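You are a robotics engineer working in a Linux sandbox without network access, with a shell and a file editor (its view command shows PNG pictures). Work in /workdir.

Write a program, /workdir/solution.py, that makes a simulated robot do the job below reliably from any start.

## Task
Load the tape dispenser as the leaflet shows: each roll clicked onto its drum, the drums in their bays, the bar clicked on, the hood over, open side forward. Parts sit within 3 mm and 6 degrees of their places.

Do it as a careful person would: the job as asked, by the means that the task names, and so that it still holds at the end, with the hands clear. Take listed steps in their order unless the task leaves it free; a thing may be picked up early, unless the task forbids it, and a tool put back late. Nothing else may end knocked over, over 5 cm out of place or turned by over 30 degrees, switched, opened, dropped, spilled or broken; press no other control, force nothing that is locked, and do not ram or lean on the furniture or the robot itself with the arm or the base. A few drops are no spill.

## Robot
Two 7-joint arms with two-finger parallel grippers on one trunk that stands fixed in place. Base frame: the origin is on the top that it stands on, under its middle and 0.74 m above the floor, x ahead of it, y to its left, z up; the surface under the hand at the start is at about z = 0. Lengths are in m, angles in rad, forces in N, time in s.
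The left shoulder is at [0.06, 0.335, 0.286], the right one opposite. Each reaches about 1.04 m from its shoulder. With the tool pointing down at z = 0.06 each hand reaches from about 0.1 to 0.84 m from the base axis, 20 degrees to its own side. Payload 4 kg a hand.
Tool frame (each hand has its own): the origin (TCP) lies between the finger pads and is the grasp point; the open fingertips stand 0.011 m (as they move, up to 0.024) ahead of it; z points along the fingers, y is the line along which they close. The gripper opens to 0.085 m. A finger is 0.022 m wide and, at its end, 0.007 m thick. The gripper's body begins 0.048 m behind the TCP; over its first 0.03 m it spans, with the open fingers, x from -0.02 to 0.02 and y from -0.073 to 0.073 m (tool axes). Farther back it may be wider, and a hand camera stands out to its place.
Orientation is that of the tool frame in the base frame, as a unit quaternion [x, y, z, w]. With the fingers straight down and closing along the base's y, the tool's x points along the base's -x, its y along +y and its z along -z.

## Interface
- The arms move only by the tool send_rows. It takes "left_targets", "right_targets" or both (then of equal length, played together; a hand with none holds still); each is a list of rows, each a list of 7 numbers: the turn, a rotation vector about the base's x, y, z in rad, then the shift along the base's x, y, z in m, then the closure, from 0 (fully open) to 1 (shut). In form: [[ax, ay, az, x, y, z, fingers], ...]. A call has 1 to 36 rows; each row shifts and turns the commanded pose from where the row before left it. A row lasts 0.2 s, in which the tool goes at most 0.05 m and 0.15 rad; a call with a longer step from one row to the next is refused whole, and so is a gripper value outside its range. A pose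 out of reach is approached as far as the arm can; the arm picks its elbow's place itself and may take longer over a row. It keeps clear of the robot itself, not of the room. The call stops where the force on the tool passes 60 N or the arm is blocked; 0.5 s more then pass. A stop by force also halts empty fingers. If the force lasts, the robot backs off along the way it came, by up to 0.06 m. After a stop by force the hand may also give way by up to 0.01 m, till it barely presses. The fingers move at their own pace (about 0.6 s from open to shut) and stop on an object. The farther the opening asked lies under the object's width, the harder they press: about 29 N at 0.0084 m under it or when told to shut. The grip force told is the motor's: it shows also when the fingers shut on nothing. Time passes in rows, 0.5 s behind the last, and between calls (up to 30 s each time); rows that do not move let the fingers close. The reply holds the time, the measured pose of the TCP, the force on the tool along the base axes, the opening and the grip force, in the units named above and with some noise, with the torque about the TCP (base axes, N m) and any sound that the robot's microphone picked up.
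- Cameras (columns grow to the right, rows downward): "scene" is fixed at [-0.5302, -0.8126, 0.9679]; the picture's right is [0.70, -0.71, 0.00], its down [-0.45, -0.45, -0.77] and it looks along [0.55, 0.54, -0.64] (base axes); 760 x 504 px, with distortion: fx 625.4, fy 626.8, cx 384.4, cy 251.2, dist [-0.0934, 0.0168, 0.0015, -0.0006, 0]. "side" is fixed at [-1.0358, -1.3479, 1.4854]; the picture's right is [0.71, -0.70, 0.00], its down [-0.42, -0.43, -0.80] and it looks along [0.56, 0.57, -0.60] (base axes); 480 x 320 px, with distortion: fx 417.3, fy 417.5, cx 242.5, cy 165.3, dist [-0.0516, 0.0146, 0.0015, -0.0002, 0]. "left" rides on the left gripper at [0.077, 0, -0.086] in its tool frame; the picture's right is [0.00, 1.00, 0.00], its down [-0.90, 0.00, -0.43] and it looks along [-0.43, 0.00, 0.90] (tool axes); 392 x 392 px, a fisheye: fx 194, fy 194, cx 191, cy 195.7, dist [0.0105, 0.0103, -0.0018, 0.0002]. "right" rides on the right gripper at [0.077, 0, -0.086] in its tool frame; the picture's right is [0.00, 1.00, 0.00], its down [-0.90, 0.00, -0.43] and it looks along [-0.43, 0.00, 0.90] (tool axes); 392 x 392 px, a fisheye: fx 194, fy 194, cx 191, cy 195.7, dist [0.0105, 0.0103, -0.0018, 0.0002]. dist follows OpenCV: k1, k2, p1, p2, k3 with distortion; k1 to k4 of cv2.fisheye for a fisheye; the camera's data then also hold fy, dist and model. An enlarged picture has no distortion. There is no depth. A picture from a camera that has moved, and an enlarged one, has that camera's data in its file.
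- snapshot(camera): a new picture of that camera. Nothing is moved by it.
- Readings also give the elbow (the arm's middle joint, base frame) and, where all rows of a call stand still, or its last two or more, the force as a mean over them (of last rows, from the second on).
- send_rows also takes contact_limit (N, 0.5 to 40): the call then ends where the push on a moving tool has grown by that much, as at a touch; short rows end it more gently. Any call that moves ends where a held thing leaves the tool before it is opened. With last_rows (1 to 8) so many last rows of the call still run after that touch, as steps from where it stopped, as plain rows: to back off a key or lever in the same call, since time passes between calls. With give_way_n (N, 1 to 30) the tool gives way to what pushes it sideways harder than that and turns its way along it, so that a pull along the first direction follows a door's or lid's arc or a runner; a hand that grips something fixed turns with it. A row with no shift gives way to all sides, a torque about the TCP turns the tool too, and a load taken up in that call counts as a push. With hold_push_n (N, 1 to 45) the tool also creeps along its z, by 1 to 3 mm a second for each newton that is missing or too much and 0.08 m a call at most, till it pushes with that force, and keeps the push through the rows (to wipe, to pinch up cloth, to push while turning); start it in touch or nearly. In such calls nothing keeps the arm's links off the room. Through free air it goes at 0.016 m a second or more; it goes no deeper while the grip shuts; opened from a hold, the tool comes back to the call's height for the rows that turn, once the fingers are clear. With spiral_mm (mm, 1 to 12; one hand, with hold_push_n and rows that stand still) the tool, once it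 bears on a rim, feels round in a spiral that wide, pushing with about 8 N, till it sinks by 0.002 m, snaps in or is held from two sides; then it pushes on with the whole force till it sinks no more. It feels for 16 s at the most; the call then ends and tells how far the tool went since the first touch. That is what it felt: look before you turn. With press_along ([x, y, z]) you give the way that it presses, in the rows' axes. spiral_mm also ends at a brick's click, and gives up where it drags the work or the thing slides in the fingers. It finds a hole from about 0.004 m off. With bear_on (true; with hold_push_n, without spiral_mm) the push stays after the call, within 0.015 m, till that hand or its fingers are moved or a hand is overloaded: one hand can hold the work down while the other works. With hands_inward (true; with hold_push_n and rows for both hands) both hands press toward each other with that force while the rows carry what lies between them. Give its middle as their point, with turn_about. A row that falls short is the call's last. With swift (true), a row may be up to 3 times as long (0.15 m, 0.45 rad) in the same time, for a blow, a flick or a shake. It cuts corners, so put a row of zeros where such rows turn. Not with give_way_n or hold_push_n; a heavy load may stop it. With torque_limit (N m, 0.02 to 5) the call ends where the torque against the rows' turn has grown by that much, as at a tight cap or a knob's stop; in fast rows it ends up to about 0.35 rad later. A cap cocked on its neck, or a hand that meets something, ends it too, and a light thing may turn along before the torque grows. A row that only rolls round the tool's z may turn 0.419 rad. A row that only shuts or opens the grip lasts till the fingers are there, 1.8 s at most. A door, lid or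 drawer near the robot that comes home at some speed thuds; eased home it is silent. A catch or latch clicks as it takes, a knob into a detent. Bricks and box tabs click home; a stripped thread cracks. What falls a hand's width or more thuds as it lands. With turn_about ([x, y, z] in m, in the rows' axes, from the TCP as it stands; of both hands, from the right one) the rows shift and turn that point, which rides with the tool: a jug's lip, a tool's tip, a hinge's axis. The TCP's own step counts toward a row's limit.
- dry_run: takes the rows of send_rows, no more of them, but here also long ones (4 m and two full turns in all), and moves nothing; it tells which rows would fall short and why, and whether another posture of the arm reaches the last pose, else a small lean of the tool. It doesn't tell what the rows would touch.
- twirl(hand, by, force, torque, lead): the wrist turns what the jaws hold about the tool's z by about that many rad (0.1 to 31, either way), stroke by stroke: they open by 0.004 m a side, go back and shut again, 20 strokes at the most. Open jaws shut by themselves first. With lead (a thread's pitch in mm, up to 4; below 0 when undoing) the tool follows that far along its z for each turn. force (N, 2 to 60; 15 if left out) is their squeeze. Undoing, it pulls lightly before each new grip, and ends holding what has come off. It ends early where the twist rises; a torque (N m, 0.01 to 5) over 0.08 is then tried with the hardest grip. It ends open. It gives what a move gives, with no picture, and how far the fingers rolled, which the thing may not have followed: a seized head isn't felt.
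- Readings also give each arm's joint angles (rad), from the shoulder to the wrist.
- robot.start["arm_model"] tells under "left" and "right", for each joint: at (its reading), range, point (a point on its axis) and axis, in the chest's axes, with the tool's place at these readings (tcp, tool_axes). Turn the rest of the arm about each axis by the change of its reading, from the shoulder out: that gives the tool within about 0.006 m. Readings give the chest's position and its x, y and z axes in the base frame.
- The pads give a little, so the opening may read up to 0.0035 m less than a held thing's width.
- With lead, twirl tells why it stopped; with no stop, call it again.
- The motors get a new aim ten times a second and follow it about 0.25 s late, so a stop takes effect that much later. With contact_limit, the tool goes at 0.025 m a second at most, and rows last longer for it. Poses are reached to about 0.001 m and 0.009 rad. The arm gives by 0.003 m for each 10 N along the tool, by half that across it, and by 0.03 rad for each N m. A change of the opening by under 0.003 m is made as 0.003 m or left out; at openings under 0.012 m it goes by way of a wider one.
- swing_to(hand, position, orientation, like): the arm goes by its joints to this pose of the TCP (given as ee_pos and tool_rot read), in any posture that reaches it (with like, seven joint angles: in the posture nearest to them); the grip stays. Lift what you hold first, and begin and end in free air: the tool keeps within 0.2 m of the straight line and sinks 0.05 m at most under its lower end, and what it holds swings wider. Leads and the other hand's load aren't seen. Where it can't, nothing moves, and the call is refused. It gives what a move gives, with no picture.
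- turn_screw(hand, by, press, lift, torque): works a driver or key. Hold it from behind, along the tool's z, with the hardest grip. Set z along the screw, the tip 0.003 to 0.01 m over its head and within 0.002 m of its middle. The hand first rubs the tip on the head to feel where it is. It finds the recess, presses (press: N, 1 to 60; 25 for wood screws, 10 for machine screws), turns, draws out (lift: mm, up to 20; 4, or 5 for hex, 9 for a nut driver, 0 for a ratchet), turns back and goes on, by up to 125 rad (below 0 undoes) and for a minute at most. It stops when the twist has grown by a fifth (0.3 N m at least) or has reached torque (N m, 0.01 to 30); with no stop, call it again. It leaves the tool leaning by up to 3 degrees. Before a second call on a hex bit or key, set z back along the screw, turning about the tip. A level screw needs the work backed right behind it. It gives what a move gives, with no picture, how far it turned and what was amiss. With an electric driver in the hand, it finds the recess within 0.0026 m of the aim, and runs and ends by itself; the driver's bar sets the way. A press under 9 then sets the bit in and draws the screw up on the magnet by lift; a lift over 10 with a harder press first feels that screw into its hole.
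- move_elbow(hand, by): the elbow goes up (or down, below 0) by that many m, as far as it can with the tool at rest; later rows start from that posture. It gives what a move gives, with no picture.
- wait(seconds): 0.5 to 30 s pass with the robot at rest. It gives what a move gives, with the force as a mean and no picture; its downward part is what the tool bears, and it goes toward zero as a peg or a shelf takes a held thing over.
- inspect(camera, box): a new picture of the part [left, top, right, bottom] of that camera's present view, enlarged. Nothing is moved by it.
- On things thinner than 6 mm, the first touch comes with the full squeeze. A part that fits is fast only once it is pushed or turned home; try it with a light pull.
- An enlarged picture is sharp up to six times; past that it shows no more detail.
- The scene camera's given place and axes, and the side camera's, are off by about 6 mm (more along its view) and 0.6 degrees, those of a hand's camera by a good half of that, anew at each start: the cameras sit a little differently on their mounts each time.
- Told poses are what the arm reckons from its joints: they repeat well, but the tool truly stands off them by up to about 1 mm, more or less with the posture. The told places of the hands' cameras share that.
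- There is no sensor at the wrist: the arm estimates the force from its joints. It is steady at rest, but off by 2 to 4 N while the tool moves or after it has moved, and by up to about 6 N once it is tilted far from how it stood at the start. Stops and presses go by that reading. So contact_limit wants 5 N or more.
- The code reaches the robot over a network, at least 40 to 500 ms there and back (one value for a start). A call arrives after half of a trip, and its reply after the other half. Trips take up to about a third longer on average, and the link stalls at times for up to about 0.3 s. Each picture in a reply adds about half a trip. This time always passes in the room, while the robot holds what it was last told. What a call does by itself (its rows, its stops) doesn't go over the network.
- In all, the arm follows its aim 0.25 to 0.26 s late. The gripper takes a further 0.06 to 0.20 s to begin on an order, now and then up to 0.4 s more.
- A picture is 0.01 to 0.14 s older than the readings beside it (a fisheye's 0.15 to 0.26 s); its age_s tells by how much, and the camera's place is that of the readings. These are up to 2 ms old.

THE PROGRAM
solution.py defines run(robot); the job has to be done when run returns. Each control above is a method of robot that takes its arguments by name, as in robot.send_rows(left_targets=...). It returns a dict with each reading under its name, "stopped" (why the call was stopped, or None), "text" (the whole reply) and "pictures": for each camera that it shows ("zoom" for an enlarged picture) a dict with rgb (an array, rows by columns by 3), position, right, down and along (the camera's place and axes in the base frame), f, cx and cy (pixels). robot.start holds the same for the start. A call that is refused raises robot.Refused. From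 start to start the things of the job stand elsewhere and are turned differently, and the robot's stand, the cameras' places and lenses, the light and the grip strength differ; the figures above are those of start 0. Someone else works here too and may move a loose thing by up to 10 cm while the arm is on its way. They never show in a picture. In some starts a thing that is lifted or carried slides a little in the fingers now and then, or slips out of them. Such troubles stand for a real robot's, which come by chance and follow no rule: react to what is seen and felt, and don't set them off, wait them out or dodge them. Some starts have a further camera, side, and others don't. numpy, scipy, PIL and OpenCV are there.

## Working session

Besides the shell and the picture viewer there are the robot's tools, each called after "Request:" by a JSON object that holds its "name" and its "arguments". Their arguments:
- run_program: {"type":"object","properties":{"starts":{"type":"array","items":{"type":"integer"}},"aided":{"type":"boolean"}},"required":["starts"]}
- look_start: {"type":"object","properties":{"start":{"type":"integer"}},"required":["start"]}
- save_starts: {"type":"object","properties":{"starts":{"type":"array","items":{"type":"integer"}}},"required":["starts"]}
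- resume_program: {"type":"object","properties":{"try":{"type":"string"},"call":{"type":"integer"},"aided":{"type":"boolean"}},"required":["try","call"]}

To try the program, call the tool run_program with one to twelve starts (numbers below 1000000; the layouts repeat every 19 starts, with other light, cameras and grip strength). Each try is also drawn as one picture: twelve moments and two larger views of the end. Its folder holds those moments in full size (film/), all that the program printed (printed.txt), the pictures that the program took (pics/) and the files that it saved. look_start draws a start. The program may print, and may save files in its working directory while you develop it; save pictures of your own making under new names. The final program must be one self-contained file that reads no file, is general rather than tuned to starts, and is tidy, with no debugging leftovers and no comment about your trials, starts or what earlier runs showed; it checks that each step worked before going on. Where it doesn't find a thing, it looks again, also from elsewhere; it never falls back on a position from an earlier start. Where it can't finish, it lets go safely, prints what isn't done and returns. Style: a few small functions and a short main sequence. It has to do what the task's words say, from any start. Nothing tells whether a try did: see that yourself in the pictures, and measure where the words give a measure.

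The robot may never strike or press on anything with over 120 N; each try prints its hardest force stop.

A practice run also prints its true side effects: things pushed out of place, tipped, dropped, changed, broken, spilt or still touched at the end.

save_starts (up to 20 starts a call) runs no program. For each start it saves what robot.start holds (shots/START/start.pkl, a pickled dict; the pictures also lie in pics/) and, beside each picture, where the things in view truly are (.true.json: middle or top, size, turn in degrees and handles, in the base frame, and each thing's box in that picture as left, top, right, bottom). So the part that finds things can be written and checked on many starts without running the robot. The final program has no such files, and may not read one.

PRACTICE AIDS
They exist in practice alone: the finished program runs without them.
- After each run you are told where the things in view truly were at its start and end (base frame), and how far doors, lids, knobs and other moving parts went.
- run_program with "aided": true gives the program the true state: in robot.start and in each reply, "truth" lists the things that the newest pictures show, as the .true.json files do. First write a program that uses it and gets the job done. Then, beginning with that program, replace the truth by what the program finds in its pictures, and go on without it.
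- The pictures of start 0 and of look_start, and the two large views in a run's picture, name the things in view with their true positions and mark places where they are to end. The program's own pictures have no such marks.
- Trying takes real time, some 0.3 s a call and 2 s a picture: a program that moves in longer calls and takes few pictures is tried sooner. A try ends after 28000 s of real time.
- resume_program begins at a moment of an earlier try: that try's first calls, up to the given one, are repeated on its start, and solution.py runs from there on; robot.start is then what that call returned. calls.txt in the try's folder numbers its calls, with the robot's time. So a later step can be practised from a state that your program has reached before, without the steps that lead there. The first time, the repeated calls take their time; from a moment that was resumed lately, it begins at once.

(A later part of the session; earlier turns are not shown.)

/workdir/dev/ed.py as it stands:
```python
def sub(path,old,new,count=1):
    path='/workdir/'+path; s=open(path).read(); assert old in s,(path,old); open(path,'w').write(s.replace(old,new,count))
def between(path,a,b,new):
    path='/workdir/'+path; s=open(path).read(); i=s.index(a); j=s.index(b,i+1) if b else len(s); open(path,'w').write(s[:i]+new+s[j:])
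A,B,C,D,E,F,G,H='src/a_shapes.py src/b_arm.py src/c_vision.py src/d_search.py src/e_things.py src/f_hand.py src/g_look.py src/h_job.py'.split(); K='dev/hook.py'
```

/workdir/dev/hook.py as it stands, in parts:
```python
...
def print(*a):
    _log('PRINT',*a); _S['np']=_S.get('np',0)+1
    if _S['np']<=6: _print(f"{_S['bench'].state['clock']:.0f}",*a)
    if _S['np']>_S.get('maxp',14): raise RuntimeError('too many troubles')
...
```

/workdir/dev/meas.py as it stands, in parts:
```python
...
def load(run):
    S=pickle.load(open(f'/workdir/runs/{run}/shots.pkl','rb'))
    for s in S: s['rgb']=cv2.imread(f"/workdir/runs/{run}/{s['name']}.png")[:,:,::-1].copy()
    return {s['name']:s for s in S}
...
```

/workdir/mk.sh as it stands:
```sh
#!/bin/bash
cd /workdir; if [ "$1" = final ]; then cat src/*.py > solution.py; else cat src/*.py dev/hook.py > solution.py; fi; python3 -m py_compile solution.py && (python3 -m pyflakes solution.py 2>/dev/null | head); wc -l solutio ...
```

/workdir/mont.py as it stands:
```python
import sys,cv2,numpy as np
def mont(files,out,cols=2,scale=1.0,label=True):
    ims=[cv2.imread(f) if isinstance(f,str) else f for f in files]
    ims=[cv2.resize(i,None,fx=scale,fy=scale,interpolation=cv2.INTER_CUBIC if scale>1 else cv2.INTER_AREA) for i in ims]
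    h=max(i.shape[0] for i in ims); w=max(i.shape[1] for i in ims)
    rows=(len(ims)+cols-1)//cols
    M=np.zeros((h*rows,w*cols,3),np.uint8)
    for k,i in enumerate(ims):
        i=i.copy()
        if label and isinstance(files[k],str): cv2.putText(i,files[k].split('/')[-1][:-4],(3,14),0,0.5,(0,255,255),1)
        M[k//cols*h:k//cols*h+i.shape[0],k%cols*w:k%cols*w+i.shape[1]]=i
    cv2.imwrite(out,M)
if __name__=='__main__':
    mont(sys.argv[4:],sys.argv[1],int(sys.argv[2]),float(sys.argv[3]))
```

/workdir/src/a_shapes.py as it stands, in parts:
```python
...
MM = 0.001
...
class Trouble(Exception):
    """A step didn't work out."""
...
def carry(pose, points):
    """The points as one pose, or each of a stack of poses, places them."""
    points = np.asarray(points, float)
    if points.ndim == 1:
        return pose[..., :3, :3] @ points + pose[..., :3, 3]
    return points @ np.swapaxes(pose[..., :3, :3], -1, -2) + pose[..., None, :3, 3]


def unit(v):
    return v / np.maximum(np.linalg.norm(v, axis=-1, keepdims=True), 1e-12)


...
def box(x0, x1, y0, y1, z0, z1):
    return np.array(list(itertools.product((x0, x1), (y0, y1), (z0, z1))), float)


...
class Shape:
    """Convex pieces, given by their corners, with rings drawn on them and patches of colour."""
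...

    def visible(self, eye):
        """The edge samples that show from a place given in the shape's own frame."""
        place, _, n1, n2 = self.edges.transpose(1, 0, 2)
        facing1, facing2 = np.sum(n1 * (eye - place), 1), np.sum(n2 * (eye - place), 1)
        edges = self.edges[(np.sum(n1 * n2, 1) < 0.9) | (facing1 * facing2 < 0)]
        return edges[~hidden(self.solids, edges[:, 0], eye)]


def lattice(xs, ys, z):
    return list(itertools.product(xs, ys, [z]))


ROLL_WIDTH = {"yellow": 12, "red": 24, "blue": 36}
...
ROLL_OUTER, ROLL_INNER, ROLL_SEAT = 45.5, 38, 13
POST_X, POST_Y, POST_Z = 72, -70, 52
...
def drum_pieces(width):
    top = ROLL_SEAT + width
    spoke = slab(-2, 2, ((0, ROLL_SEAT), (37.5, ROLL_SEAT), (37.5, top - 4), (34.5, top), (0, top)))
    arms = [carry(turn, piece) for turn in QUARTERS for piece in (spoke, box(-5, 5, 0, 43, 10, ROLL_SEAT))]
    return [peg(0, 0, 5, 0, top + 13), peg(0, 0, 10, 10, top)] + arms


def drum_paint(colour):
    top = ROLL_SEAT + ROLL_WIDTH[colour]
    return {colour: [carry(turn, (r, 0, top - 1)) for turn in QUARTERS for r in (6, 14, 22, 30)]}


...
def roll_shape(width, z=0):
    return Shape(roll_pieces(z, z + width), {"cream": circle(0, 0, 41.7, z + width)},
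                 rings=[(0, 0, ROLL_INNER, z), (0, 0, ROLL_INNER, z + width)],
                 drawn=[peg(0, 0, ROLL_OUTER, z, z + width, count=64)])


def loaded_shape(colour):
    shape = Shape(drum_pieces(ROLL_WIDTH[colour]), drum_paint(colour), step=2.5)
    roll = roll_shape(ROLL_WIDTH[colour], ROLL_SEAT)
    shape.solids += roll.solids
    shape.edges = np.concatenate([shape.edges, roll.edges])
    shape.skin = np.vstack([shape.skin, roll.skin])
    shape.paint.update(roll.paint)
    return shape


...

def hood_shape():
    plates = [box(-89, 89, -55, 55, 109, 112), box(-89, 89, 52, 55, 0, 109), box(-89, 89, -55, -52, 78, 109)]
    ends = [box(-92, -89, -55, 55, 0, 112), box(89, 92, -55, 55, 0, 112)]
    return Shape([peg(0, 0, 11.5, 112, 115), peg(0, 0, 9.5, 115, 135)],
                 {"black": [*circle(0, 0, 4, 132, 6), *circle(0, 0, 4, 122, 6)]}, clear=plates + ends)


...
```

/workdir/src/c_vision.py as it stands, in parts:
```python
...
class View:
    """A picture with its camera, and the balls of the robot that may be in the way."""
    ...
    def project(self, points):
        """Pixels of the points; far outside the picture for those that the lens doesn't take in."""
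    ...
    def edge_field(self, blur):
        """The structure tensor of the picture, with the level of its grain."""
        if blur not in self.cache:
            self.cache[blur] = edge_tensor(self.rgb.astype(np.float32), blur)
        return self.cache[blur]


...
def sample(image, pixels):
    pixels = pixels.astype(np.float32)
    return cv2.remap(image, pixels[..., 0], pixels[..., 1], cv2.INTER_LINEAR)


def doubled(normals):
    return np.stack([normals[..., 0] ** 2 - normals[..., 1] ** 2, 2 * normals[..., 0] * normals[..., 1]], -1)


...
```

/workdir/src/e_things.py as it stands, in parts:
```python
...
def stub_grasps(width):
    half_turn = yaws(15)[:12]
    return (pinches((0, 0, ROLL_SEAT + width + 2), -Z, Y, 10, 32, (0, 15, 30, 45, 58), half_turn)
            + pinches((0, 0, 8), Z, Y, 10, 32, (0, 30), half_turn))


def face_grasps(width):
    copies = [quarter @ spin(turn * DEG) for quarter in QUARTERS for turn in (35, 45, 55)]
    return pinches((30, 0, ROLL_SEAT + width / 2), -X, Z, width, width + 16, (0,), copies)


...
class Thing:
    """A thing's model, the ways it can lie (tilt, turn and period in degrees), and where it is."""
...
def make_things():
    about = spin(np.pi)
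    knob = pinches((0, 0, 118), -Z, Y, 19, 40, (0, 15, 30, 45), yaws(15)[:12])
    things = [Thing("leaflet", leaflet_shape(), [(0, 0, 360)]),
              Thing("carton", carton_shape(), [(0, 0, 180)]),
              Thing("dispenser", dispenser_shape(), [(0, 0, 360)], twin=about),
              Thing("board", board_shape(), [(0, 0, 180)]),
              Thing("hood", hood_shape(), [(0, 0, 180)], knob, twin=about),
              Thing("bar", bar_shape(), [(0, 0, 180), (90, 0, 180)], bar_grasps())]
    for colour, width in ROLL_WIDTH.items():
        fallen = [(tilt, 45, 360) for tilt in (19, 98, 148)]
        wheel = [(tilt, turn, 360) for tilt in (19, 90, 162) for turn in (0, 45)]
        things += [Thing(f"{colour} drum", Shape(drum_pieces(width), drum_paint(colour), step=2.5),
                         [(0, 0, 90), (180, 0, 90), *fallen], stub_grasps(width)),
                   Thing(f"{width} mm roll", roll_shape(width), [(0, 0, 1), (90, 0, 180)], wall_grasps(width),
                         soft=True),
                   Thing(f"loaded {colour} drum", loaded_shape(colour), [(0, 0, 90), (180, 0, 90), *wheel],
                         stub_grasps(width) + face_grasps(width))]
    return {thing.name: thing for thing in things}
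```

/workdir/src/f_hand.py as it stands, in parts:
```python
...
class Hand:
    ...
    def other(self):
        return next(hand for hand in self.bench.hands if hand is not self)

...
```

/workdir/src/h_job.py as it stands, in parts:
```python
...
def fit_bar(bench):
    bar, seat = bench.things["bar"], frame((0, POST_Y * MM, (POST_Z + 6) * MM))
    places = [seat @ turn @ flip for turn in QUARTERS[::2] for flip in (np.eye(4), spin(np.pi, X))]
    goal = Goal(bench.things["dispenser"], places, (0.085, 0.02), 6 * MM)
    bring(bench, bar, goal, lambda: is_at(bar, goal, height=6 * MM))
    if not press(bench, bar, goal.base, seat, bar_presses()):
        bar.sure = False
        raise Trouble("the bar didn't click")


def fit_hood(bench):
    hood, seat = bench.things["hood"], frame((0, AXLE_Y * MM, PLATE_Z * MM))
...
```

View /workdir/view/m.png

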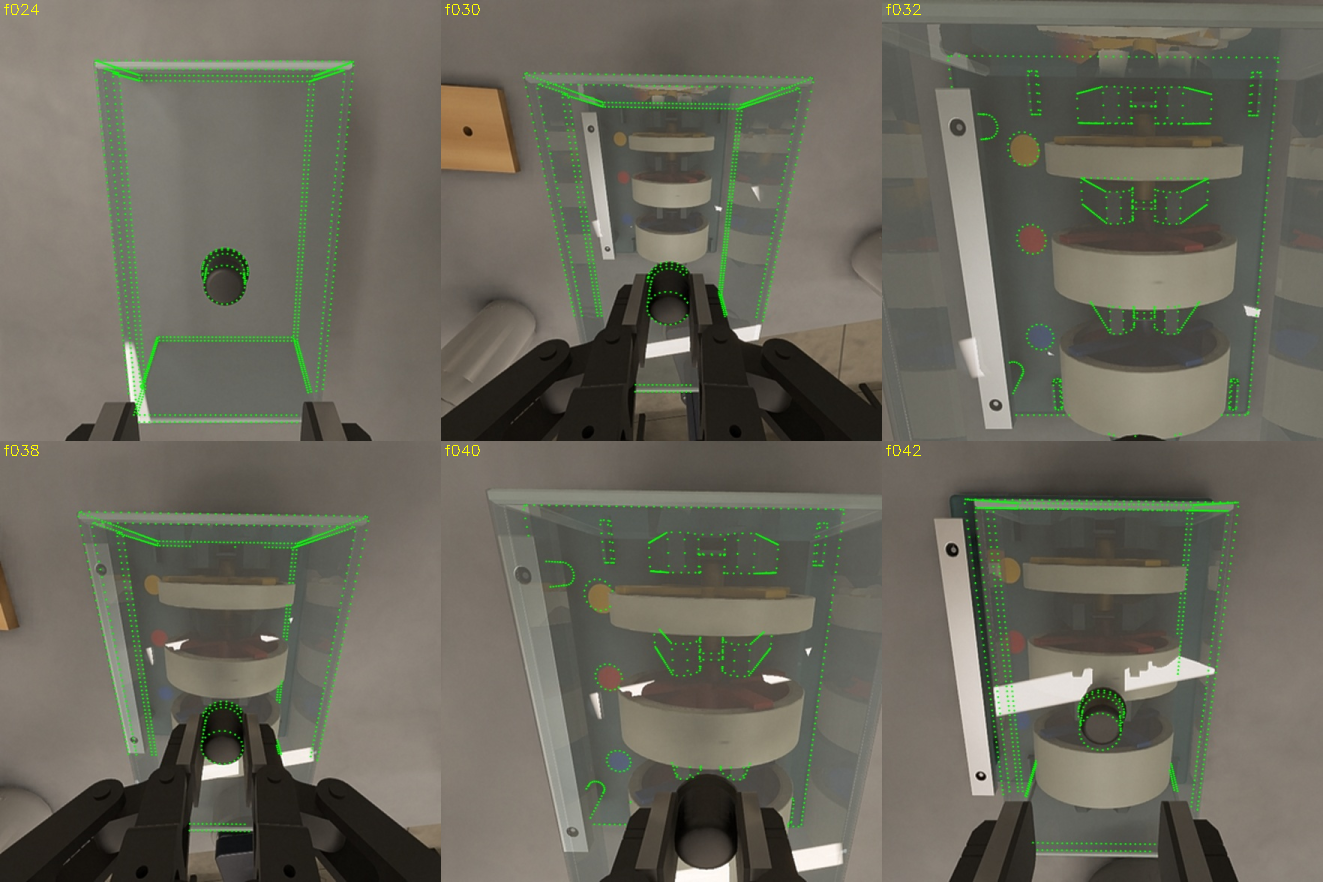

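```bash
cd /workdir; python3 - <<'E'
exec(open('/workdir/dev/ed.py').read())
sub(A,'''    def visible(self, eye):''','''    def join(self, other):
        self.solids = self.solids + other.solids
        self.edges, self.skin = np.concatenate([self.edges, other.edges]), np.vstack([self.skin, other.skin])
        self.paint.update(other.paint)
        return self

    def visible(self, eye):''')
between(A,'def loaded_shape(colour):','def hood_shape','''def drum_shape(colour):
    return Shape(drum_pieces(ROLL_WIDTH[colour]), drum_paint(colour), step=2.5)


def bar_shape(y=0, z=0):
    return Shape([box(-88, 88, y - 8, y + 8, z - 6, z + 6)], {"steel": lattice(range(-56, 57, 14), [y], z + 6)},
                 rings=[(x, y, 3, z + face) for x in (-POST_X, POST_X) for face in (-6, 6)])


''')
sub(E,'''Thing(f"{colour} drum", Shape(drum_pieces(width), drum_paint(colour), step=2.5),
                         [(0, 0, 90), (180, 0, 90), *fallen], stub_grasps(width)),''','''Thing(f"{colour} drum", drum_shape(colour), [(0, 0, 90), (180, 0, 90), *fallen],
                         stub_grasps(width)),''')
sub(E,'''Thing(f"loaded {colour} drum", loaded_shape(colour), [(0, 0, 90), (180, 0, 90), *wheel],
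                         stub_grasps(width) + face_grasps(width))]''','''Thing(f"loaded {colour} drum", drum_shape(colour).join(roll_shape(width, ROLL_SEAT)),
                         [(0, 0, 90), (180, 0, 90), *wheel], stub_grasps(width) + face_grasps(width))]''')
sub(H,'''        raise Trouble("the bar didn't click")
''','''        raise Trouble("the bar didn't click")
    goal.base.shape.join(bar_shape(POST_Y, POST_Z + 6))
    bar.pose, bar.sure = None, False
''')
E
./mk.sh; grep -n loaded_shape src/*.py dev/*.py | head -3
```

```text
1788 solution.py
dev/built.py:235:def loaded_shape(colour):
dev/built.py:714:                   Thing(f"loaded {colour} drum", loaded_shape(colour), [(0, 0, 90), (180, 0, 90), *wheel],
```

Request:
{"name": "run_program", "arguments": {"starts": [1,2,3,4,5,6], "aided": true}}

```text
start 1: the program ran to its end; ended at 987 s after 547 calls; force stops 0; side effects: feed rail is still touched; picture: runs/022_start1/film.png
truly, at the start (base frame, m): bench tape dispenser middle [0.3, -0.263, 0.042], turned 84.0 degrees; yellow drum middle [0.362, 0.307, 0.023], turned -91.0 degrees; red drum middle [0.43, -0.048, 0.025], turned 6.0 degrees; blue drum middle [0.326, -0.067, 0.031], turned -104.0 degrees; clear dust hood middle [0.294, -0.617, 0.068], turned 15.0 degrees; narrow tape roll middle [0.19, 0.234, 0.006], turned -79.0 degrees; medium tape roll middle [0.156, 0.079, 0.012], turned 23.0 degrees; wide tape roll middle [0.029, -0.207, 0.018], turned 100.0 degrees; tape rest bar middle [0.204, -0.45, 0.006], turned 36.0 degrees; leaflet middle [0.602, -0.129, 0.133], turned -93.0 degrees; loading board middle [0.36, 0.205, 0.007], turned -91.0 degrees
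truly, at the end (base frame, m): bench tape dispenser middle [0.3, -0.263, 0.042], turned 84.0 degrees; yellow drum middle [0.278, -0.32, 0.07], turned 174.0 degrees; red drum middle [0.283, -0.274, 0.07], turned -5.0 degrees; blue drum middle [0.289, -0.214, 0.07], turned -7.0 degrees; clear dust hood middle [0.33, -0.655, 0.068], turned 16.0 degrees; narrow tape roll middle [0.278, -0.32, 0.07], turned 174.0 degrees; medium tape roll middle [0.283, -0.274, 0.07], turned 175.0 degrees; wide tape roll middle [0.289, -0.214, 0.07], turned 173.0 degrees; tape rest bar middle [0.203, -0.449, 0.136], turned 36.0 degrees
987 no way to pass the bar from hand to hand; trying again
987 no way to pass the bar from hand to hand; trying again
987 no way to pass the bar from hand to hand; trying again
987 no way to pass the bar from hand to hand; trying again
987 no way to pass the bar from hand to hand; trying again
987 no way to pass the bar from hand to hand; trying again
EXC RuntimeError('too many troubles')

start 2: the program ran to its end; ended at 1338 s after 715 calls; force stops 0; side effects: feed hood is still touched; picture: runs/022_start2/film.png
truly, at the start (base frame, m): bench tape dispenser middle [0.218, 0.279, 0.042], turned 94.0 degrees; yellow drum middle [0.494, 0.554, 0.019], turned -147.0 degrees; red drum middle [0.252, 0.596, 0.025], turned 95.0 degrees; blue drum middle [0.355, 0.488, 0.035], turned -90.0 degrees; clear dust hood middle [0.378, 0.025, 0.068], turned -79.0 degrees; narrow tape roll middle [0.133, 0.745, 0.006], turned -12.0 degrees; medium tape roll middle [0.149, 0.551, 0.012], turned -4.0 degrees; wide tape roll middle [0.164, 0.054, 0.018], turned 166.0 degrees; tape rest bar middle [0.163, -0.072, 0.006], turned -161.0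 degrees; loading board middle [0.355, 0.59, 0.007], turned -90.0 degrees; leaflet middle [0.562, 0.257, 0.133], turned -90.0 degrees
truly, at the end (base frame, m): bench tape dispenser middle [0.218, 0.279, 0.042], turned 94.0 degrees; yellow drum middle [0.206, 0.218, 0.07], turned 4.0 degrees; red drum middle [0.203, 0.265, 0.07], turned -177.0 degrees; blue drum middle [0.199, 0.325, 0.07], turned 3.0 degrees; clear dust hood middle [0.205, 0.276, 0.201], turned 94.0 degrees; narrow tape roll middle [0.206, 0.218, 0.07], turned 4.0 degrees; medium tape roll middle [0.203, 0.265, 0.07], turned 3.0 degrees; wide tape roll middle [0.199, 0.325, 0.07], turned -177.0 degrees; tape rest bar middle [0.288, 0.284, 0.058], turned 94.0 degrees; leaflet middle [0.562, 0.257, 0.133], turned -90.0 degrees; loading board middle [0.356, 0.582, 0.007], turned -90.0 degrees
331 the hood can't be found; beginning the step anew
335 the left hand was held up; beginning the step anew
337 the left hand was held up; beginning the step anew
761 no free way for the right arm; trying again
780 no free way for the right arm; trying again
1314 the hood can't be made out in the hand; trying again
EXC RuntimeError('too many troubles')

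start 3: the program ran to its end; ended at 914 s after 465 calls; force stops 0; side effects: none; picture: runs/022_start3/film.png
truly, at the start (base frame, m): bench tape dispenser middle [0.246, -0.205, 0.042], turned -79.0 degrees; yellow drum middle [0.355, 0.239, 0.023], turned -82.0 degrees; red drum middle [0.37, 0.138, 0.029], turned -82.0 degrees; blue drum middle [0.427, -0.085, 0.031], turned 48.0 degrees; clear dust hood middle [0.392, -0.478, 0.068], turned -117.0 degrees; narrow tape roll middle [0.221, 0.224, 0.006], turned -69.0 degrees; medium tape roll middle [0.152, 0.004, 0.012], turned 93.0 degrees; wide tape roll middle [0.133, -0.471, 0.018], turned -164.0 degrees; tape rest bar middle [0.143, -0.625, 0.006], turned 22.0 degrees; leaflet middle [0.608, -0.203, 0.133], turned -88.0 degrees; loading board middle [0.37, 0.138, 0.007], turned -82.0 degrees
truly, at the end (base frame, m): bench tape dispenser middle [0.246, -0.205, 0.042], turned -79.0 degrees; yellow drum middle [0.25, -0.144, 0.07], turned 10.0 degrees; red drum middle [0.259, -0.191, 0.07], turned -170.0 degrees; blue drum middle [0.27, -0.249, 0.07], turned -169.0 degrees; clear dust hood middle [0.392, -0.478, 0.068], turned -117.0 degrees; narrow tape roll middle [0.25, -0.144, 0.07], turned 10.0 degrees; medium tape roll middle [0.259, -0.191, 0.07], turned 10.0 degrees; wide tape roll middle [0.27, -0.249, 0.07], turned 11.0 degrees; tape rest bar middle [0.122, -0.567, 0.006], turned 28.0 degrees; loading board middle [0.37, 0.138, 0.007], turned -82.0 degrees
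897 the bar isn't where it was; trying again
913 no way to carry the bar to its place; trying again
913 no way to carry the bar to its place; trying again
913 no way to carry the bar to its place; trying again
913 no way to carry the bar to its place; trying again
913 no way to carry the bar to its place; trying again
EXC RuntimeError('too many troubles')

start 4: the program ran to its end; ended at 1944 s after 905 calls; force stops 0; side effects: none; picture: runs/022_start4/film.png
truly, at the start (base frame, m): bench tape dispenser middle [0.218, 0.027, 0.042], turned -173.0 degrees; yellow drum middle [0.417, 0.477, 0.023], turned -103.0 degrees; red drum middle [0.407, 0.097, 0.025], turned 72.0 degrees; blue drum middle [0.372, 0.278, 0.035], turned -103.0 degrees; clear dust hood middle [0.515, -0.193, 0.068], turned -6.0 degrees; narrow tape roll middle [0.21, 0.484, 0.006], turned 10.0 degrees; medium tape roll middle [0.188, 0.287, 0.012], turned -94.0 degrees; wide tape roll middle [0.156, -0.173, 0.018], turned -42.0 degrees; tape rest bar middle [0.297, -0.372, 0.006], turned -142.0 degrees; leaflet middle [0.6, 0.102, 0.133], turned -94.0 degrees; loading board middle [0.394, 0.378, 0.007], turned -103.0 degrees
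truly, at the end (base frame, m): bench tape dispenser middle [0.218, 0.027, 0.042], turned -173.0 degrees; yellow drum middle [0.279, 0.019, 0.07], turned -82.0 degrees; red drum middle [0.233, 0.012, 0.07], turned -83.0 degrees; blue drum middle [0.173, 0.004, 0.07], turned -83.0 degrees; clear dust hood middle [0.515, -0.193, 0.068], turned -6.0 degrees; narrow tape roll middle [0.279, 0.019, 0.07], turned -82.0 degrees; medium tape roll middle [0.233, 0.012, 0.07], turned 97.0 degrees; wide tape roll middle [0.173, 0.004, 0.07], turned 97.0 degrees; tape rest bar middle [0.209, 0.096, 0.058], turned 7.0 degrees; leaflet middle [0.6, 0.102, 0.133], turned -94.0 degrees
439 no free way for the right arm; trying again
459 no free way for the right arm; trying again
779 the 36 mm roll isn't where it was; trying again
1043 the loaded blue drum catches on something; trying again
1156 the loaded blue drum catches on something; trying again
1266 the loaded blue drum catches on something; trying again

start 5: the program ran to its end; ended at 1019 s after 612 calls; force stops 0; side effects: feed hood is still touched; picture: runs/022_start5/film.png
truly, at the start (base frame, m): bench tape dispenser middle [0.261, -0.228, 0.042], turned 11.0 degrees; yellow drum middle [0.409, 0.193, 0.023], turned -100.0 degrees; red drum middle [0.252, 0.114, 0.025], turned -168.0 degrees; blue drum middle [0.374, -0.008, 0.035], turned -100.0 degrees; clear dust hood middle [0.385, -0.472, 0.068], turned -59.0 degrees; narrow tape roll middle [0.128, 0.124, 0.006], turned 105.0 degrees; medium tape roll middle [0.144, -0.009, 0.012], turned -156.0 degrees; wide tape roll middle [0.084, -0.471, 0.018], turned 128.0 degrees; tape rest bar middle [0.219, -0.681, 0.006], turned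 127.0 degrees; loading board middle [0.391, 0.092, 0.007], turned -100.0 degrees; leaflet middle [0.605, -0.277, 0.133], turned -88.0 degrees
truly, at the end (base frame, m): bench tape dispenser middle [0.261, -0.228, 0.042], turned 11.0 degrees; yellow drum middle [0.2, -0.224, 0.07], turned 100.0 degrees; red drum middle [0.246, -0.214, 0.07], turned -80.0 degrees; blue drum middle [0.305, -0.203, 0.07], turned 100.0 degrees; clear dust hood middle [0.258, -0.213, 0.202], turned 11.0 degrees; narrow tape roll middle [0.2, -0.224, 0.07], turned -80.0 degrees; medium tape roll middle [0.246, -0.214, 0.07], turned -80.0 degrees; wide tape roll middle [0.305, -0.203, 0.07], turned 100.0 degrees; tape rest bar middle [0.275, -0.297, 0.058], turned -169.0 degrees; leaflet middle [0.605, -0.277, 0.133], turned -88.0 degrees; loading board middle [0.392, 0.093, 0.007], turned -100.0 degrees
778 the loaded blue drum catches on something; trying again
966 the hood can't be made out in the hand; trying again
969 the hood can't be made out in the hand; trying again
971 the hood can't be made out in the hand; trying again
974 the hood can't be made out in the hand; trying again
994 the hood can't be made out in the hand; trying again
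EXC RuntimeError('too many troubles')

start 6: the program ran to its end; ended at 11 s after 12 calls; force stops 0; side effects: none; picture: runs/022_start6/film.png
truly, at the start (base frame, m): bench tape dispenser middle [0.268, -0.247, 0.042], turned 3.0 degrees; yellow drum middle [0.305, 0.142, 0.023], turned -90.0 degrees; red drum middle [0.501, 0.05, 0.025], turned 175.0 degrees; blue drum middle [0.305, -0.062, 0.035], turned -90.0 degrees; clear dust hood middle [0.299, -0.52, 0.068], turned -88.0 degrees; narrow tape roll middle [0.071, 0.208, 0.006], turned 2.0 degrees; medium tape roll middle [-0.003, -0.153, 0.012], turned -110.0 degrees; wide tape roll middle [0.105, -0.45, 0.018], turned -68.0 degrees; tape rest bar middle [0.111, -0.627, 0.006], turned -116.0 degrees; leaflet middle [0.528, -0.241, 0.133], turned -85.0 degrees; loading board middle [0.305, 0.04, 0.007], turned -90.0 degrees; sealed tape carton middle [0.56, 0.28, 0.055], turned -84.0 degrees
truly, at the end (base frame, m): bench tape dispenser middle [0.268, -0.247, 0.042], turned 3.0 degrees; yellow drum middle [0.305, 0.142, 0.023], turned -90.0 degrees; red drum middle [0.501, 0.05, 0.025], turned 175.0 degrees; blue drum middle [0.305, -0.062, 0.035], turned -90.0 degrees; clear dust hood middle [0.299, -0.52, 0.068], turned -88.0 degrees; narrow tape roll middle [0.071, 0.208, 0.006], turned 2.0 degrees; medium tape roll middle [-0.003, -0.153, 0.012], turned -110.0 degrees; wide tape roll middle [0.105, -0.45, 0.018], turned -68.0 degrees; tape rest bar middle [0.111, -0.627, 0.006], turned -116.0 degrees; leaflet middle [0.528, -0.241, 0.133], turned -85.0 degrees; loading board middle [0.305, 0.04, 0.007], turned -90.0 degrees
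4 the left hand was held up; beginning the step anew
6 the left hand was held up; beginning the step anew
9 the left hand was held up; beginning the step anew
11 Giving up: the left hand was held up. Not done: finding the parts, the yellow drum with its roll, the red drum with its roll, the blue drum with its roll, the bar, the hood.
```

```bash
cd /workdir; cut -c1-220 runs/022_start6/log.txt | head -8; python3 - <<'E'
import pickle,numpy as np
np.set_printoptions(precision=2,suppress=True)
for s in range(19):
    d=pickle.load(open(f'/workdir/shots/{s}/start.pkl','rb'))
    print(s,np.array(d['left_ee_pos']),np.array(d['left_joint angles']),np.array(d['right_ee_pos']),np.array(d['right_joint angles']))
E
grep -n "PRINT" runs/022_start2/log.txt | cut -c1-150
```

```text
    2.1    ! send_rows   left hand out of reach, approached as far as the arm can: row 3 (row 3: joint 4, 6 at its end (1 is at the shoulder); short by 0.007 m and 0.0 rad)
    2.9    ! send_rows   left hand out of reach, approached as far as the arm can: row 1 (row 1: joint 4, 6 at its end (1 is at the shoulder); short by 0.006 m and 0.0 rad)
    3.8    ! send_rows   left hand out of reach, approached as far as the arm can: row 1 (row 1: joint 4, 6 at its end (1 is at the shoulder); short by 0.005 m and 0.0 rad)
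    3.8 PRINT the left hand was held up; beginning the step anew
    4.6    ! send_rows   left hand out of reach, approached as far as the arm can: row 1 (row 1: joint 4, 6 at its end (1 is at the shoulder); short by 0.01 m and 0.0 rad)
    5.4    ! send_rows   left hand out of reach, approached as far as the arm can: row 1 (row 1: joint 4, 6 at its end (1 is at the shoulder); short by 0.01 m and 0.0 rad)
    6.2    ! send_rows   left hand out of reach, approached as far as the arm can: row 1 (row 1: joint 4, 6 at its end (1 is at the shoulder); short by 0.01 m and 0.0 rad)
    6.2 PRINT the left hand was held up; beginning the step anew
0 [0.44 0.14 0.27] [ 0.06  0.36 -0.55  1.6   0.2   1.24  2.49] [ 0.46 -0.29  0.33] [-0.76  0.57 -1.44  1.5   0.57  1.56  2.48]
1 [ 0.46 -0.03  0.37] [ 0.72  0.56 -0.02  0.88  0.01  1.69  2.4 ] [ 0.41 -0.63  0.28] [-0.58  0.39  0.18  1.47 -0.07  1.28 -2.37]
2 [0.43 0.49 0.32] [ 0.29  0.31  0.97  1.58 -0.26  1.39 -2.44] [0.38 0.02 0.34] [ 0.84  0.38  0.02  1.28 -0.01  1.48  2.32]
3 [ 0.46 -0.06  0.37] [ 0.86  0.62  0.23  0.8  -0.13  1.74  2.44] [ 0.41 -0.48  0.31] [ 0.21  0.2   0.76  1.68 -0.14  1.32 -2.57]
4 [0.43 0.17 0.29] [-0.05  0.3  -0.61  1.61  0.18  1.29  2.56] [ 0.47 -0.27  0.29] [-0.65  0.57 -1.29  1.57  0.56  1.42  2.46]
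5 [ 0.46 -0.    0.36] [ 0.59  0.53 -0.22  0.98  0.11  1.65  2.38] [ 0.36 -0.46  0.36] [-0.06  0.04  0.38  1.66 -0.01  1.45 -2.7 ]
6 [ 0.54 -0.09  0.28] [ 0.65  0.9  -0.28  0.56  0.22  1.71  2.34] [ 0.39 -0.48  0.31] [ 0.19  0.15  0.72  1.71 -0.1   1.32 -2.6 ]
7 [0.42 0.19 0.33] [-0.19  0.24 -0.7   1.57  0.15  1.39  2.62] [ 0.44 -0.13  0.31] [ 0.04  0.37 -0.64  1.46  0.22  1.39  2.45]
8 [ 0.54 -0.02  0.3 ] [ 0.5   0.76 -0.34  0.79  0.23  1.62  2.4 ] [ 0.41 -0.63  0.32] [-0.45  0.38  0.4   1.39 -0.14  1.41 -2.29]
9 [0.44 0.37 0.3 ] [ 0.83  0.35  1.29  1.7  -0.35  1.36 -2.62] [ 0.54 -0.09  0.28] [ 0.2   0.61 -0.5   1.18  0.28  1.43  2.48]
10 [0.47 0.27 0.28] [-0.15  0.31 -0.39  1.6   0.12  1.25  2.88] [ 0.45 -0.09  0.33] [ 0.3   0.4  -0.39  1.32  0.15  1.45  2.46]
11 [0.44 0.61 0.3 ] [-0.31  0.42  0.49  1.37 -0.2   1.39 -2.34] [0.38 0.02 0.36] [ 0.85  0.38  0.02  1.21 -0.01  1.54  2.31]
12 [0.45 0.44 0.35] [ 0.08  0.22  0.46  1.48 -0.1   1.47 -2.76] [ 0.37 -0.04  0.3 ] [ 0.66  0.3  -0.12  1.51  0.04  1.33  2.37]
13 [0.46 0.03 0.37] [ 0.64  0.46 -0.02  1.06  0.01  1.62  2.49] [ 0.45 -0.38  0.28] [ 0.63  0.33  1.02  1.69 -0.29  1.29 -2.69]
14 [0.37 0.08 0.37] [ 0.48  0.22 -0.27  1.43  0.06  1.5   2.4 ] [ 0.51 -0.36  0.28] [ 0.62  0.53  1.12  1.53 -0.48  1.38 -2.6 ]
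15 [0.39 0.45 0.36] [ 0.14  0.09  0.56  1.61 -0.05  1.45 -2.72] [0.37 0.03 0.3 ] [ 0.86  0.41  0.01  1.34 -0.    1.39  2.29]
16 [ 0.46 -0.06  0.36] [ 0.85  0.63  0.16  0.79 -0.1   1.73  2.41] [ 0.43 -0.46  0.31] [ 0.43  0.28  0.99  1.64 -0.24  1.35 -2.54]
17 [0.45 0.43 0.35] [ 0.44  0.29  0.95  1.47 -0.24  1.5  -2.63] [0.38 0.02 0.37] [ 0.87  0.38  0.06  1.19 -0.02  1.57  2.33]
18 [0.42 0.2  0.34] [-0.04  0.2  -0.5   1.54  0.09  1.42  2.68] [ 0.42 -0.18  0.34] [-0.22  0.3  -0.84  1.51  0.22  1.43  2.52]
140:  331.2 PRINT the hood can't be found; beginning the step anew
144:  335.1 PRINT the left hand was held up; beginning the step anew
148:  337.3 PRINT the left hand was held up; beginning the step anew
310:  761.1 PRINT no free way for the right arm; trying again
316:  779.9 PRINT no free way for the right arm; trying again
590: 1313.6 PRINT the hood can't be made out in the hand; trying again
596: 1316.3 PRINT the hood can't be made out in the hand; trying again
602: 1319.0 PRINT the hood can't be made out in the hand; trying again
608: 1321.7 PRINT the hood can't be made out in the hand; trying again
614: 1324.5 PRINT the hood can't be made out in the hand; trying again
620: 1327.2 PRINT the hood can't be made out in the hand; trying again
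626: 1329.9 PRINT the hood can't be made out in the hand; trying again
632: 1332.7 PRINT the hood can't be made out in the hand; trying again
638: 1335.4 PRINT the hood can't be made out in the hand; trying again
644: 1338.2 PRINT the hood can't be made out in the hand; trying again
```

```bash
cd /workdir; grep -n "hood" runs/022_start2/log.txt | cut -c1-175 | head -24; echo; awk '$1>=300 && $1<=345' runs/022_start2/log.txt | grep -v fit# | cut -c1-200 | tail -22
```

```text
56:  148.9 study hood [0.38 0.02 0.07]
59:  162.5   fit#25 hood r2 share 0.35 d [-2.31  0.78 -1.47] 1.7deg err [-0.31 -0.22 -1.97] tilt 0.6/0 yaw 100.2/-79.0 0.1s
60:  162.5   fit#26 hood r2 share 0.38 d [-1.48  1.06 -1.82] 1.4deg err [ 0.52  0.06 -2.32] tilt 0.4/0 yaw -79.5/-79.0 0.1s
63:  175.9 study hood [ 0.22 -0.46  0.07]
66:  193.6   fit#27 hood r2 share 0.11 d [0.34 4.76 3.68] 3.3deg err [-157.66 -480.24    3.18] tilt 0.8/0 yaw 0.2/-79.0 0.2s
67:  193.6   fit#28 hood r2 share 0.09 d [-0.4  1.8  1.6] 3.9deg err [-158.4 -483.2    1.1] tilt 0.2/0 yaw 179.5/-79.0 0.2s
69:  193.6 study hood [ 0.29 -0.46  0.07]
71:  201.3   fit#29 hood l2 share 0.09 d [ 0.02 14.12 -4.04] 3.6deg err [ -89.98 -470.88   -4.54] tilt 1.5/0 yaw 0.1/-79.0 0.2s
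72:  201.3   fit#30 hood l2 share 0.14 d [23.78 13.18  1.45] 0.3deg err [ -66.22 -471.82    0.95] tilt 0.3/0 yaw -176.7/-79.0 0.2s
113:  235.2 find hood
122:  281.1 study hood [0.38 0.02 0.07]
125:  296.7   fit#44 hood l2 share 0.46 d [3.86 0.84 1.59] 4.2deg err [ 1.86 -0.16  1.09] tilt 0.6/0 yaw 101.1/-79.0 0.2s
126:  296.7   fit#45 hood l2 share 0.44 d [4.13 0.95 1.62] 4.2deg err [ 2.13 -0.05  1.12] tilt 0.6/0 yaw -78.8/-79.0 0.2s
129:  302.7 study hood [ 0.44 -0.47  0.07]
131:  309.2   fit#46 hood l2 share 0.16 d [ 16.19  17.   -15.74] 7.2deg err [  78.19 -476.    -16.24] tilt 6.2/0 yaw -179.6/-79.0 0.3s
132:  309.2   fit#47 hood l2 share 0.14 d [12.41 17.13  5.22] 7.4deg err [  74.41 -475.87    4.72] tilt 5.6/0 yaw 1.6/-79.0 0.2s
134:  309.2 study hood [-0.16  0.19  0.07]
137:  331.2   fit#48 hood l2 share 0.18 d [16.89 14.57 -3.62] 16.1deg err [-517.11  177.57   -4.12] tilt 6.2/0 yaw 90.4/-79.0 0.3s
138:  331.2   fit#49 hood l2 share 0.12 d [16.82 11.4   2.03] 13.8deg err [-517.18  174.4     1.53] tilt 4.0/0 yaw -88.0/-79.0 0.2s
140:  331.2 PRINT the hood can't be found; beginning the step anew
198:  502.8 study hood [0.38 0.02 0.07]
200:  519.4   fit#72 hood r2 share 0.37 d [-5.32  1.88 -0.23] 0.7deg err [-3.32  0.88 -0.73] tilt 0.2/0 yaw 101.2/-79.0 0.2s
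201:  519.4   fit#73 hood r2 share 0.38 d [-5.3   1.87 -0.18] 0.7deg err [-3.3   0.87 -0.68] tilt 0.2/0 yaw -78.8/-79.0 0.2s
203:  527.1   fit#74 hood l3 share 0.29 d [-4.68  1.97  0.93] 0.7deg err [-2.68  0.97  0.43] tilt 0.2/0 yaw 101.3/-79.0 0.3s

  302.7  -> study False
  302.7 study hood [ 0.44 -0.47  0.07]
  302.7 travel left [ 1.31  0.79  0.03  1.23  0.35  0.43 -2.31] [ 0.32 -0.41  0.21] 42deg
  309.2  -> study False
  309.2 study hood [-0.16  0.19  0.07]
  309.2 travel left [ 2.   -0.16 -0.    2.24 -0.43  0.94 -2.4 ] [-0.14  0.14  0.26] 22deg
  319.5 travel left [ 2.78  0.67  0.    1.37  0.01  1.83 -0.79] [-0.25  0.21  0.24] 42deg
  331.2  -> study False
  331.2 PRINT the hood can't be found; beginning the step anew
  333.6    ! send_rows   left hand out of reach, approached as far as the arm can: row 5 (row 5: joint 6 at its end (1 is at the shoulder); short by 0.011 m and 0.035 rad)
  334.4    ! send_rows   left hand out of reach, approached as far as the arm can: row 1 (row 1: joint 6 at its end (1 is at the shoulder); short by 0.012 m and 0.035 rad)
  335.1    ! send_rows   left hand out of reach, approached as far as the arm can: row 1 (row 1: joint 6 at its end (1 is at the shoulder); short by 0.012 m and 0.035 rad)
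  335.1 PRINT the left hand was held up; beginning the step anew
  335.9    ! send_rows   left hand out of reach, approached as far as the arm can: row 1 (row 1: joint 6 at its end (1 is at the shoulder); short by 0.011 m and 0.0 rad)
  336.6    ! send_rows   left hand out of reach, approached as far as the arm can: row 1 (row 1: joint 6 at its end (1 is at the shoulder); short by 0.009 m and 0.0 rad)
  337.3    ! send_rows   left hand out of reach, approached as far as the arm can: row 1 (row 1: joint 6 at its end (1 is at the shoulder); short by 0.008 m and 0.0 rad)
  337.3 PRINT the left hand was held up; beginning the step anew
  339.1 travel left [ 2.77  0.12  0.    1.3   0.    1.72 -2.1 ] [-0.28  0.2   0.44] 0deg
  343.4 travel left [ 2.77  0.12  0.    1.3   0.    1.72 -0.  ] [-0.28  0.2   0.44] 0deg
```

```bash
cd /workdir; cat dev/lib.py | head -40; cat > dev/fitlib.py <<'E'
import pickle,glob,sys,numpy as np,cv2
exec(''.join(open(f).read() for f in sorted(glob.glob('/workdir/src/*.py'))))
np.set_printoptions(suppress=True,linewidth=200,precision=2)
def stream(p):
    out=[]
    with open(p,'rb') as f:
        while True:
            try: out.append(pickle.load(f))
            except EOFError: return out
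def mkview(d,mounts):
    v=View.__new__(View); vars(v).update(d); v.rgb=cv2.imdecode(d['rgb'],1); v.cache={}; v.mounts=mounts; return v
def fits(run): return stream(glob.glob(f'/workdir/runs/{run}*')[0]+'/fits.pkl')
def stretch(rgb,s=1.5):
    im=cv2.resize(rgb[:,:,::-1],None,fx=s,fy=s,interpolation=cv2.INTER_CUBIC).astype(np.float32)
    g=cv2.GaussianBlur(im,(0,0),40); return (128+2.5*(im-g)).clip(0,255).astype(np.uint8)
E
python3 - <<'E'
exec(open('/workdir/dev/fitlib.py').read())
ims=[]
for run,ns in (('022_start2',(25,44)),('022_start5',None)):
    F=[f for f in fits(run) if f['name']=='hood']
    if ns is None: print([(f['n'],round(f['share'],2)) for f in F]); ns=(F[0]['n'],)
    for f in F:
        if f['n'] in ns:
            for d in f['views']: ims.append(stretch(mkview(d,f['mounts']).rgb,1.15))
ims=[cv2.resize(i,(450,450)) for i in ims][:6]
cv2.imwrite('/workdir/view/m.png',np.vstack([np.hstack(ims[:3]),np.hstack(ims[3:6])]))
E
```

```text
import sys,glob,pickle,time,os
sys.path.insert(0,'/workdir')
src=''.join(open(f).read() for f in sorted(glob.glob('/workdir/src/*.py')))
open('/workdir/dev/built.py','w').write(src)
sys.path.insert(0,'/workdir/dev')
from built import *
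from mont import mont
np.set_printoptions(suppress=True,linewidth=200,precision=3)
def survey_data(s,mounts=None):
    d=pickle.load(open(f'/workdir/runs/007_start{s}/survey.pkl','rb'))
    ch={h:Chain(d['start'],h) for h in('left','right')}
    mounts=mounts or {c:np.eye(4) for c in('left','right','scene','side')}
    V=[]
    for cam,P,st,tag in d['views']:
        body=np.vstack([MAST]+[b for h in ch for b in(ch[h].column,ch[h].balls(st[h][0],hand_balls(st[h][1]))[0])])
        v=View(P,cam,mounts,body); v.tag=tag; v.st=st; V.append(v)
    return V,d['truth'],ch,mounts
def tpose(t,z=None,dyaw=0): return frame([*t['centre'][:2],t['foot_top_z'][0] if z is None else z],Z*(t['yaw']+dyaw)*DEG)
def dots(im,px,k,col=(0,255,0),r=0.9):
    for u in px:
        if abs(u).max()<5000: cv2.circle(im,tuple(np.round(((u+.5)*k-.5)*16).astype(int)),int(r*16),col,-1,cv2.LINE_AA,4)
def big(v,k=1): return cv2.resize(v.rgb[:,:,::-1],None,fx=k,fy=k,interpolation=cv2.INTER_CUBIC)
def balls(im,v,B,k,col=(0,255,255)):
    eye=v.pose[:3,3]
    for b in B:
        d=b[:3]-eye; L=np.linalg.norm(d)
        if L<b[3]+0.002: continue
        d/=L; a=unit(np.cross(d,[.1,.2,1])); c=np.cross(d,a); t=np.linspace(0,6.283,24); s=b[3]/L
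        px=v.project(eye+np.sqrt(1-s*s)*d+s*(np.outer(np.cos(t),a)+np.outer(np.sin(t),c)))
        if np.abs(px).max()<3000: cv2.polylines(im,[(px*k).astype(np.int32)],True,col,1,cv2.LINE_AA)
[(25, 0.39), (26, 0.44), (197, 0.37), (198, 0.48), (199, 0.48), (200, 0.45), (201, 0.47), (202, 0.42), (203, 0.34), (204, 0.33), (205, 0.35), (206, 0.35), (207, 0.35), (208, 0.33), (209, 0.38), (210, 0.35), (211, 0.5), (212, 0.35), (215, 0.53), (216, 0.37), (219, 0.37), (220, 0.37), (221, 0.33), (222, 0.35), (223, 0.34), (224, 0.34), (225, 0.33), (226, 0.34), (227, 0.34), (228, 0.34), (229, 0.34), (230, 0.35), (231, 0.32), (232, 0.32), (233, 0.34), (234, 0.37), (235, 0.32), (236, 0.32), (237, 0.34), (238, 0.33)]
```

View /workdir/view/m.png

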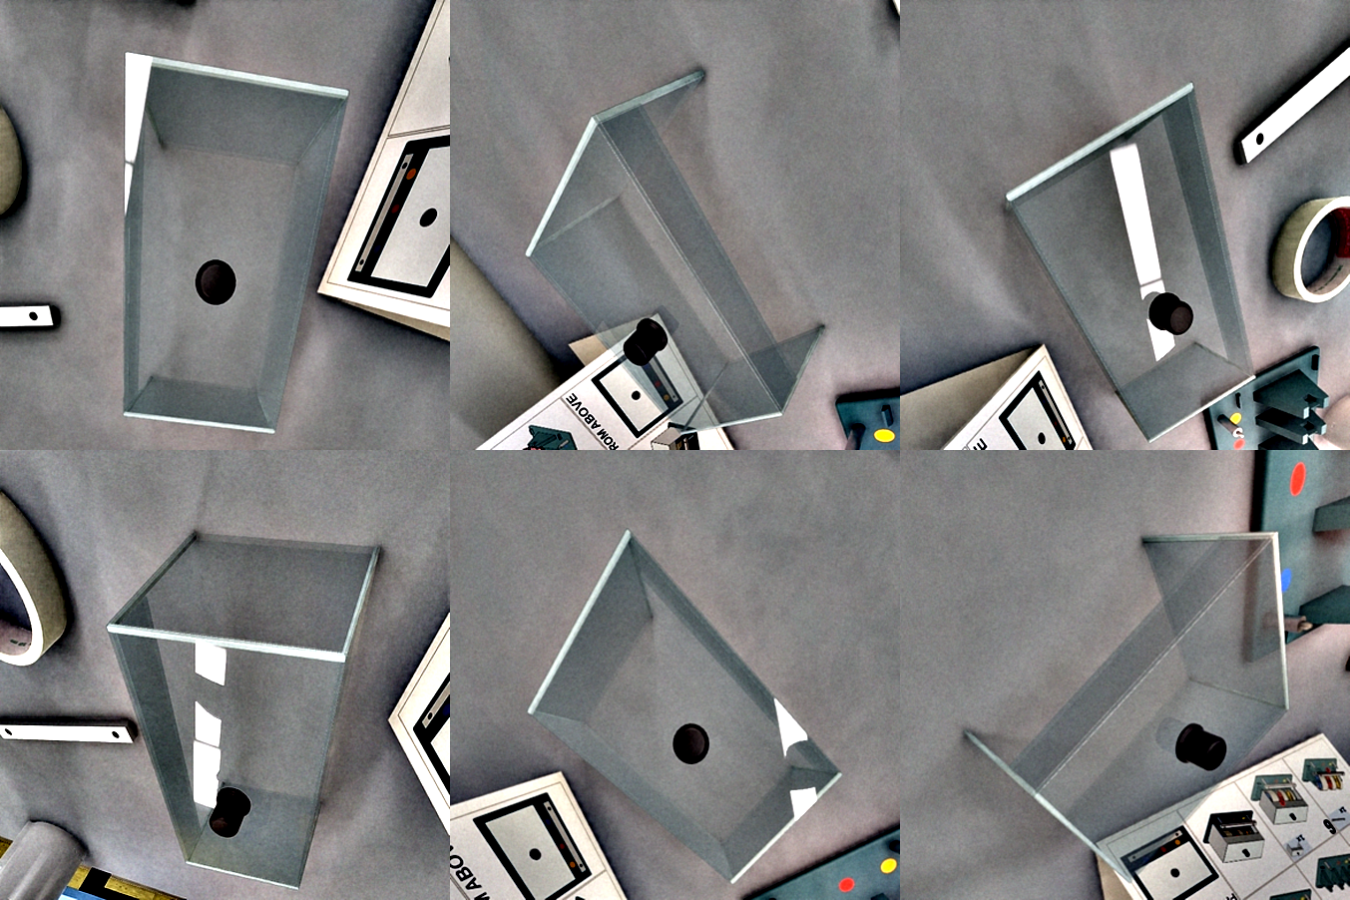

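```bash
cd /workdir; cat > dev/hoodtomo.py <<'E'
exec(open('/workdir/dev/fitlib.py').read())
import os
data=[]
for d in sorted(glob.glob('/workdir/runs/0[0-9][0-9]_start*')):
    if not os.path.exists(d+'/fits.pkl'): continue
    seen=set()
    for f in stream(d+'/fits.pkl'):
        t=f['truth']
        if f['name']!='hood' or not t: continue
        c=carry(f['pose'],[0,0,.0675]); yaw=np.degrees(np.arctan2(f['pose'][1,0],f['pose'][0,0]))
        if np.linalg.norm(c-t['centre'])>0.005 or abs((yaw-t['yaw']+180)%360-180)>2 or f['pose'][2,2]<0.999: continue
        for v in f['views']:
            key=v['told'].round(4).tobytes()
            if key in seen: continue
            seen.add(key); data.append(dict(run=os.path.basename(d),n=f['n'],view=v,mounts=f['mounts'],pose=f['pose'],truth=t,things=f['things'],held=f['pivot'] is not None))
pickle.dump(data,open('/workdir/dev/hoodviews.pkl','wb')); print(len(data),sum(not x['held'] for x in data))
E
python3 dev/hoodtomo.py; cat > dev/hoodtomo2.py <<'E'
exec(open('/workdir/dev/fitlib.py').read())
data=[x for x in pickle.load(open('/workdir/dev/hoodviews.pkl','rb')) if not x['held']]
def tomo(axis,us,vs,ts):
    U,V=np.meshgrid(us,vs); acc=0;w=1e-3
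    for x in data:
        v=mkview(x['view'],x['mounts']); T,g=v.edge_field(1.0)
        for t in ts:
            P=np.zeros(U.shape+(3,)); o=[k for k in range(3) if k!=axis]; P[...,o[0]]=U; P[...,o[1]]=V; P[...,axis]=t
            Pw=carry(x['pose'],P.reshape(-1,3)*MM); a=v.project(Pw); b=v.project(Pw+x['pose'][:3,axis]*1e-4)
            n=unit(b-a)[:,::-1]*(1,-1); L=sample(T,a.reshape(*U.shape,2)); ok=np.all((a>3)&(a<v.size-4),1).reshape(U.shape)
            r=(L[...,1:]*doubled(n).reshape(*U.shape,2)).sum(-1)/(L[...,0]+30*g)
            acc=acc+r*ok; w=w+ok
    return acc/w
import matplotlib; matplotlib.use('Agg'); import matplotlib.pyplot as plt
fig,ax=plt.subplots(1,3,figsize=(16,6.5))
for a,(axis,us,vs,ts) in zip(ax,((0,np.arange(-66,66,.5),np.arange(-8,122,.5),(-70,-50,-30,30,50,70)),(1,np.r_[np.arange(-105,-70,.5),np.arange(70,105,.5)],np.arange(-8,122,.5),(-40,-20,0,20,40)),(2,np.r_[np.arange(-105,-70,.5),np.arange(70,105,.5)],np.arange(-66,66,.5),(15,30,45,60,95)))):
    M=tomo(axis,us,vs,ts); a.imshow(M,origin='lower',vmin=0,vmax=.7); k=np.flatnonzero(us%10==0); a.set_xticks(k,us[k].astype(int),fontsize=7); k=np.flatnonzero(vs%10==0); a.set_yticks(k,vs[k].astype(int),fontsize=7)
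    mx=(M==cv2.dilate(M,np.ones((5,5))))&(M>.25); print(axis,[(us[j].item(),vs[i].item(),round(M[i,j].item(),2)) for i,j in sorted(np.argwhere(mx).tolist(),key=lambda p:-M[p[0],p[1]])[:14]])
plt.tight_layout(); plt.savefig('/workdir/view/m.png',dpi=80)
E
python3 dev/hoodtomo2.py
```

```text
44 39Traceback (most recent call last):
  File "/workdir/dev/hoodtomo2.py", line 14, in <module>
    import matplotlib; matplotlib.use('Agg'); import matplotlib.pyplot as plt
    ^^^^^^^^^^^^^^^^^
ModuleNotFoundError: No module named 'matplotlib'
```

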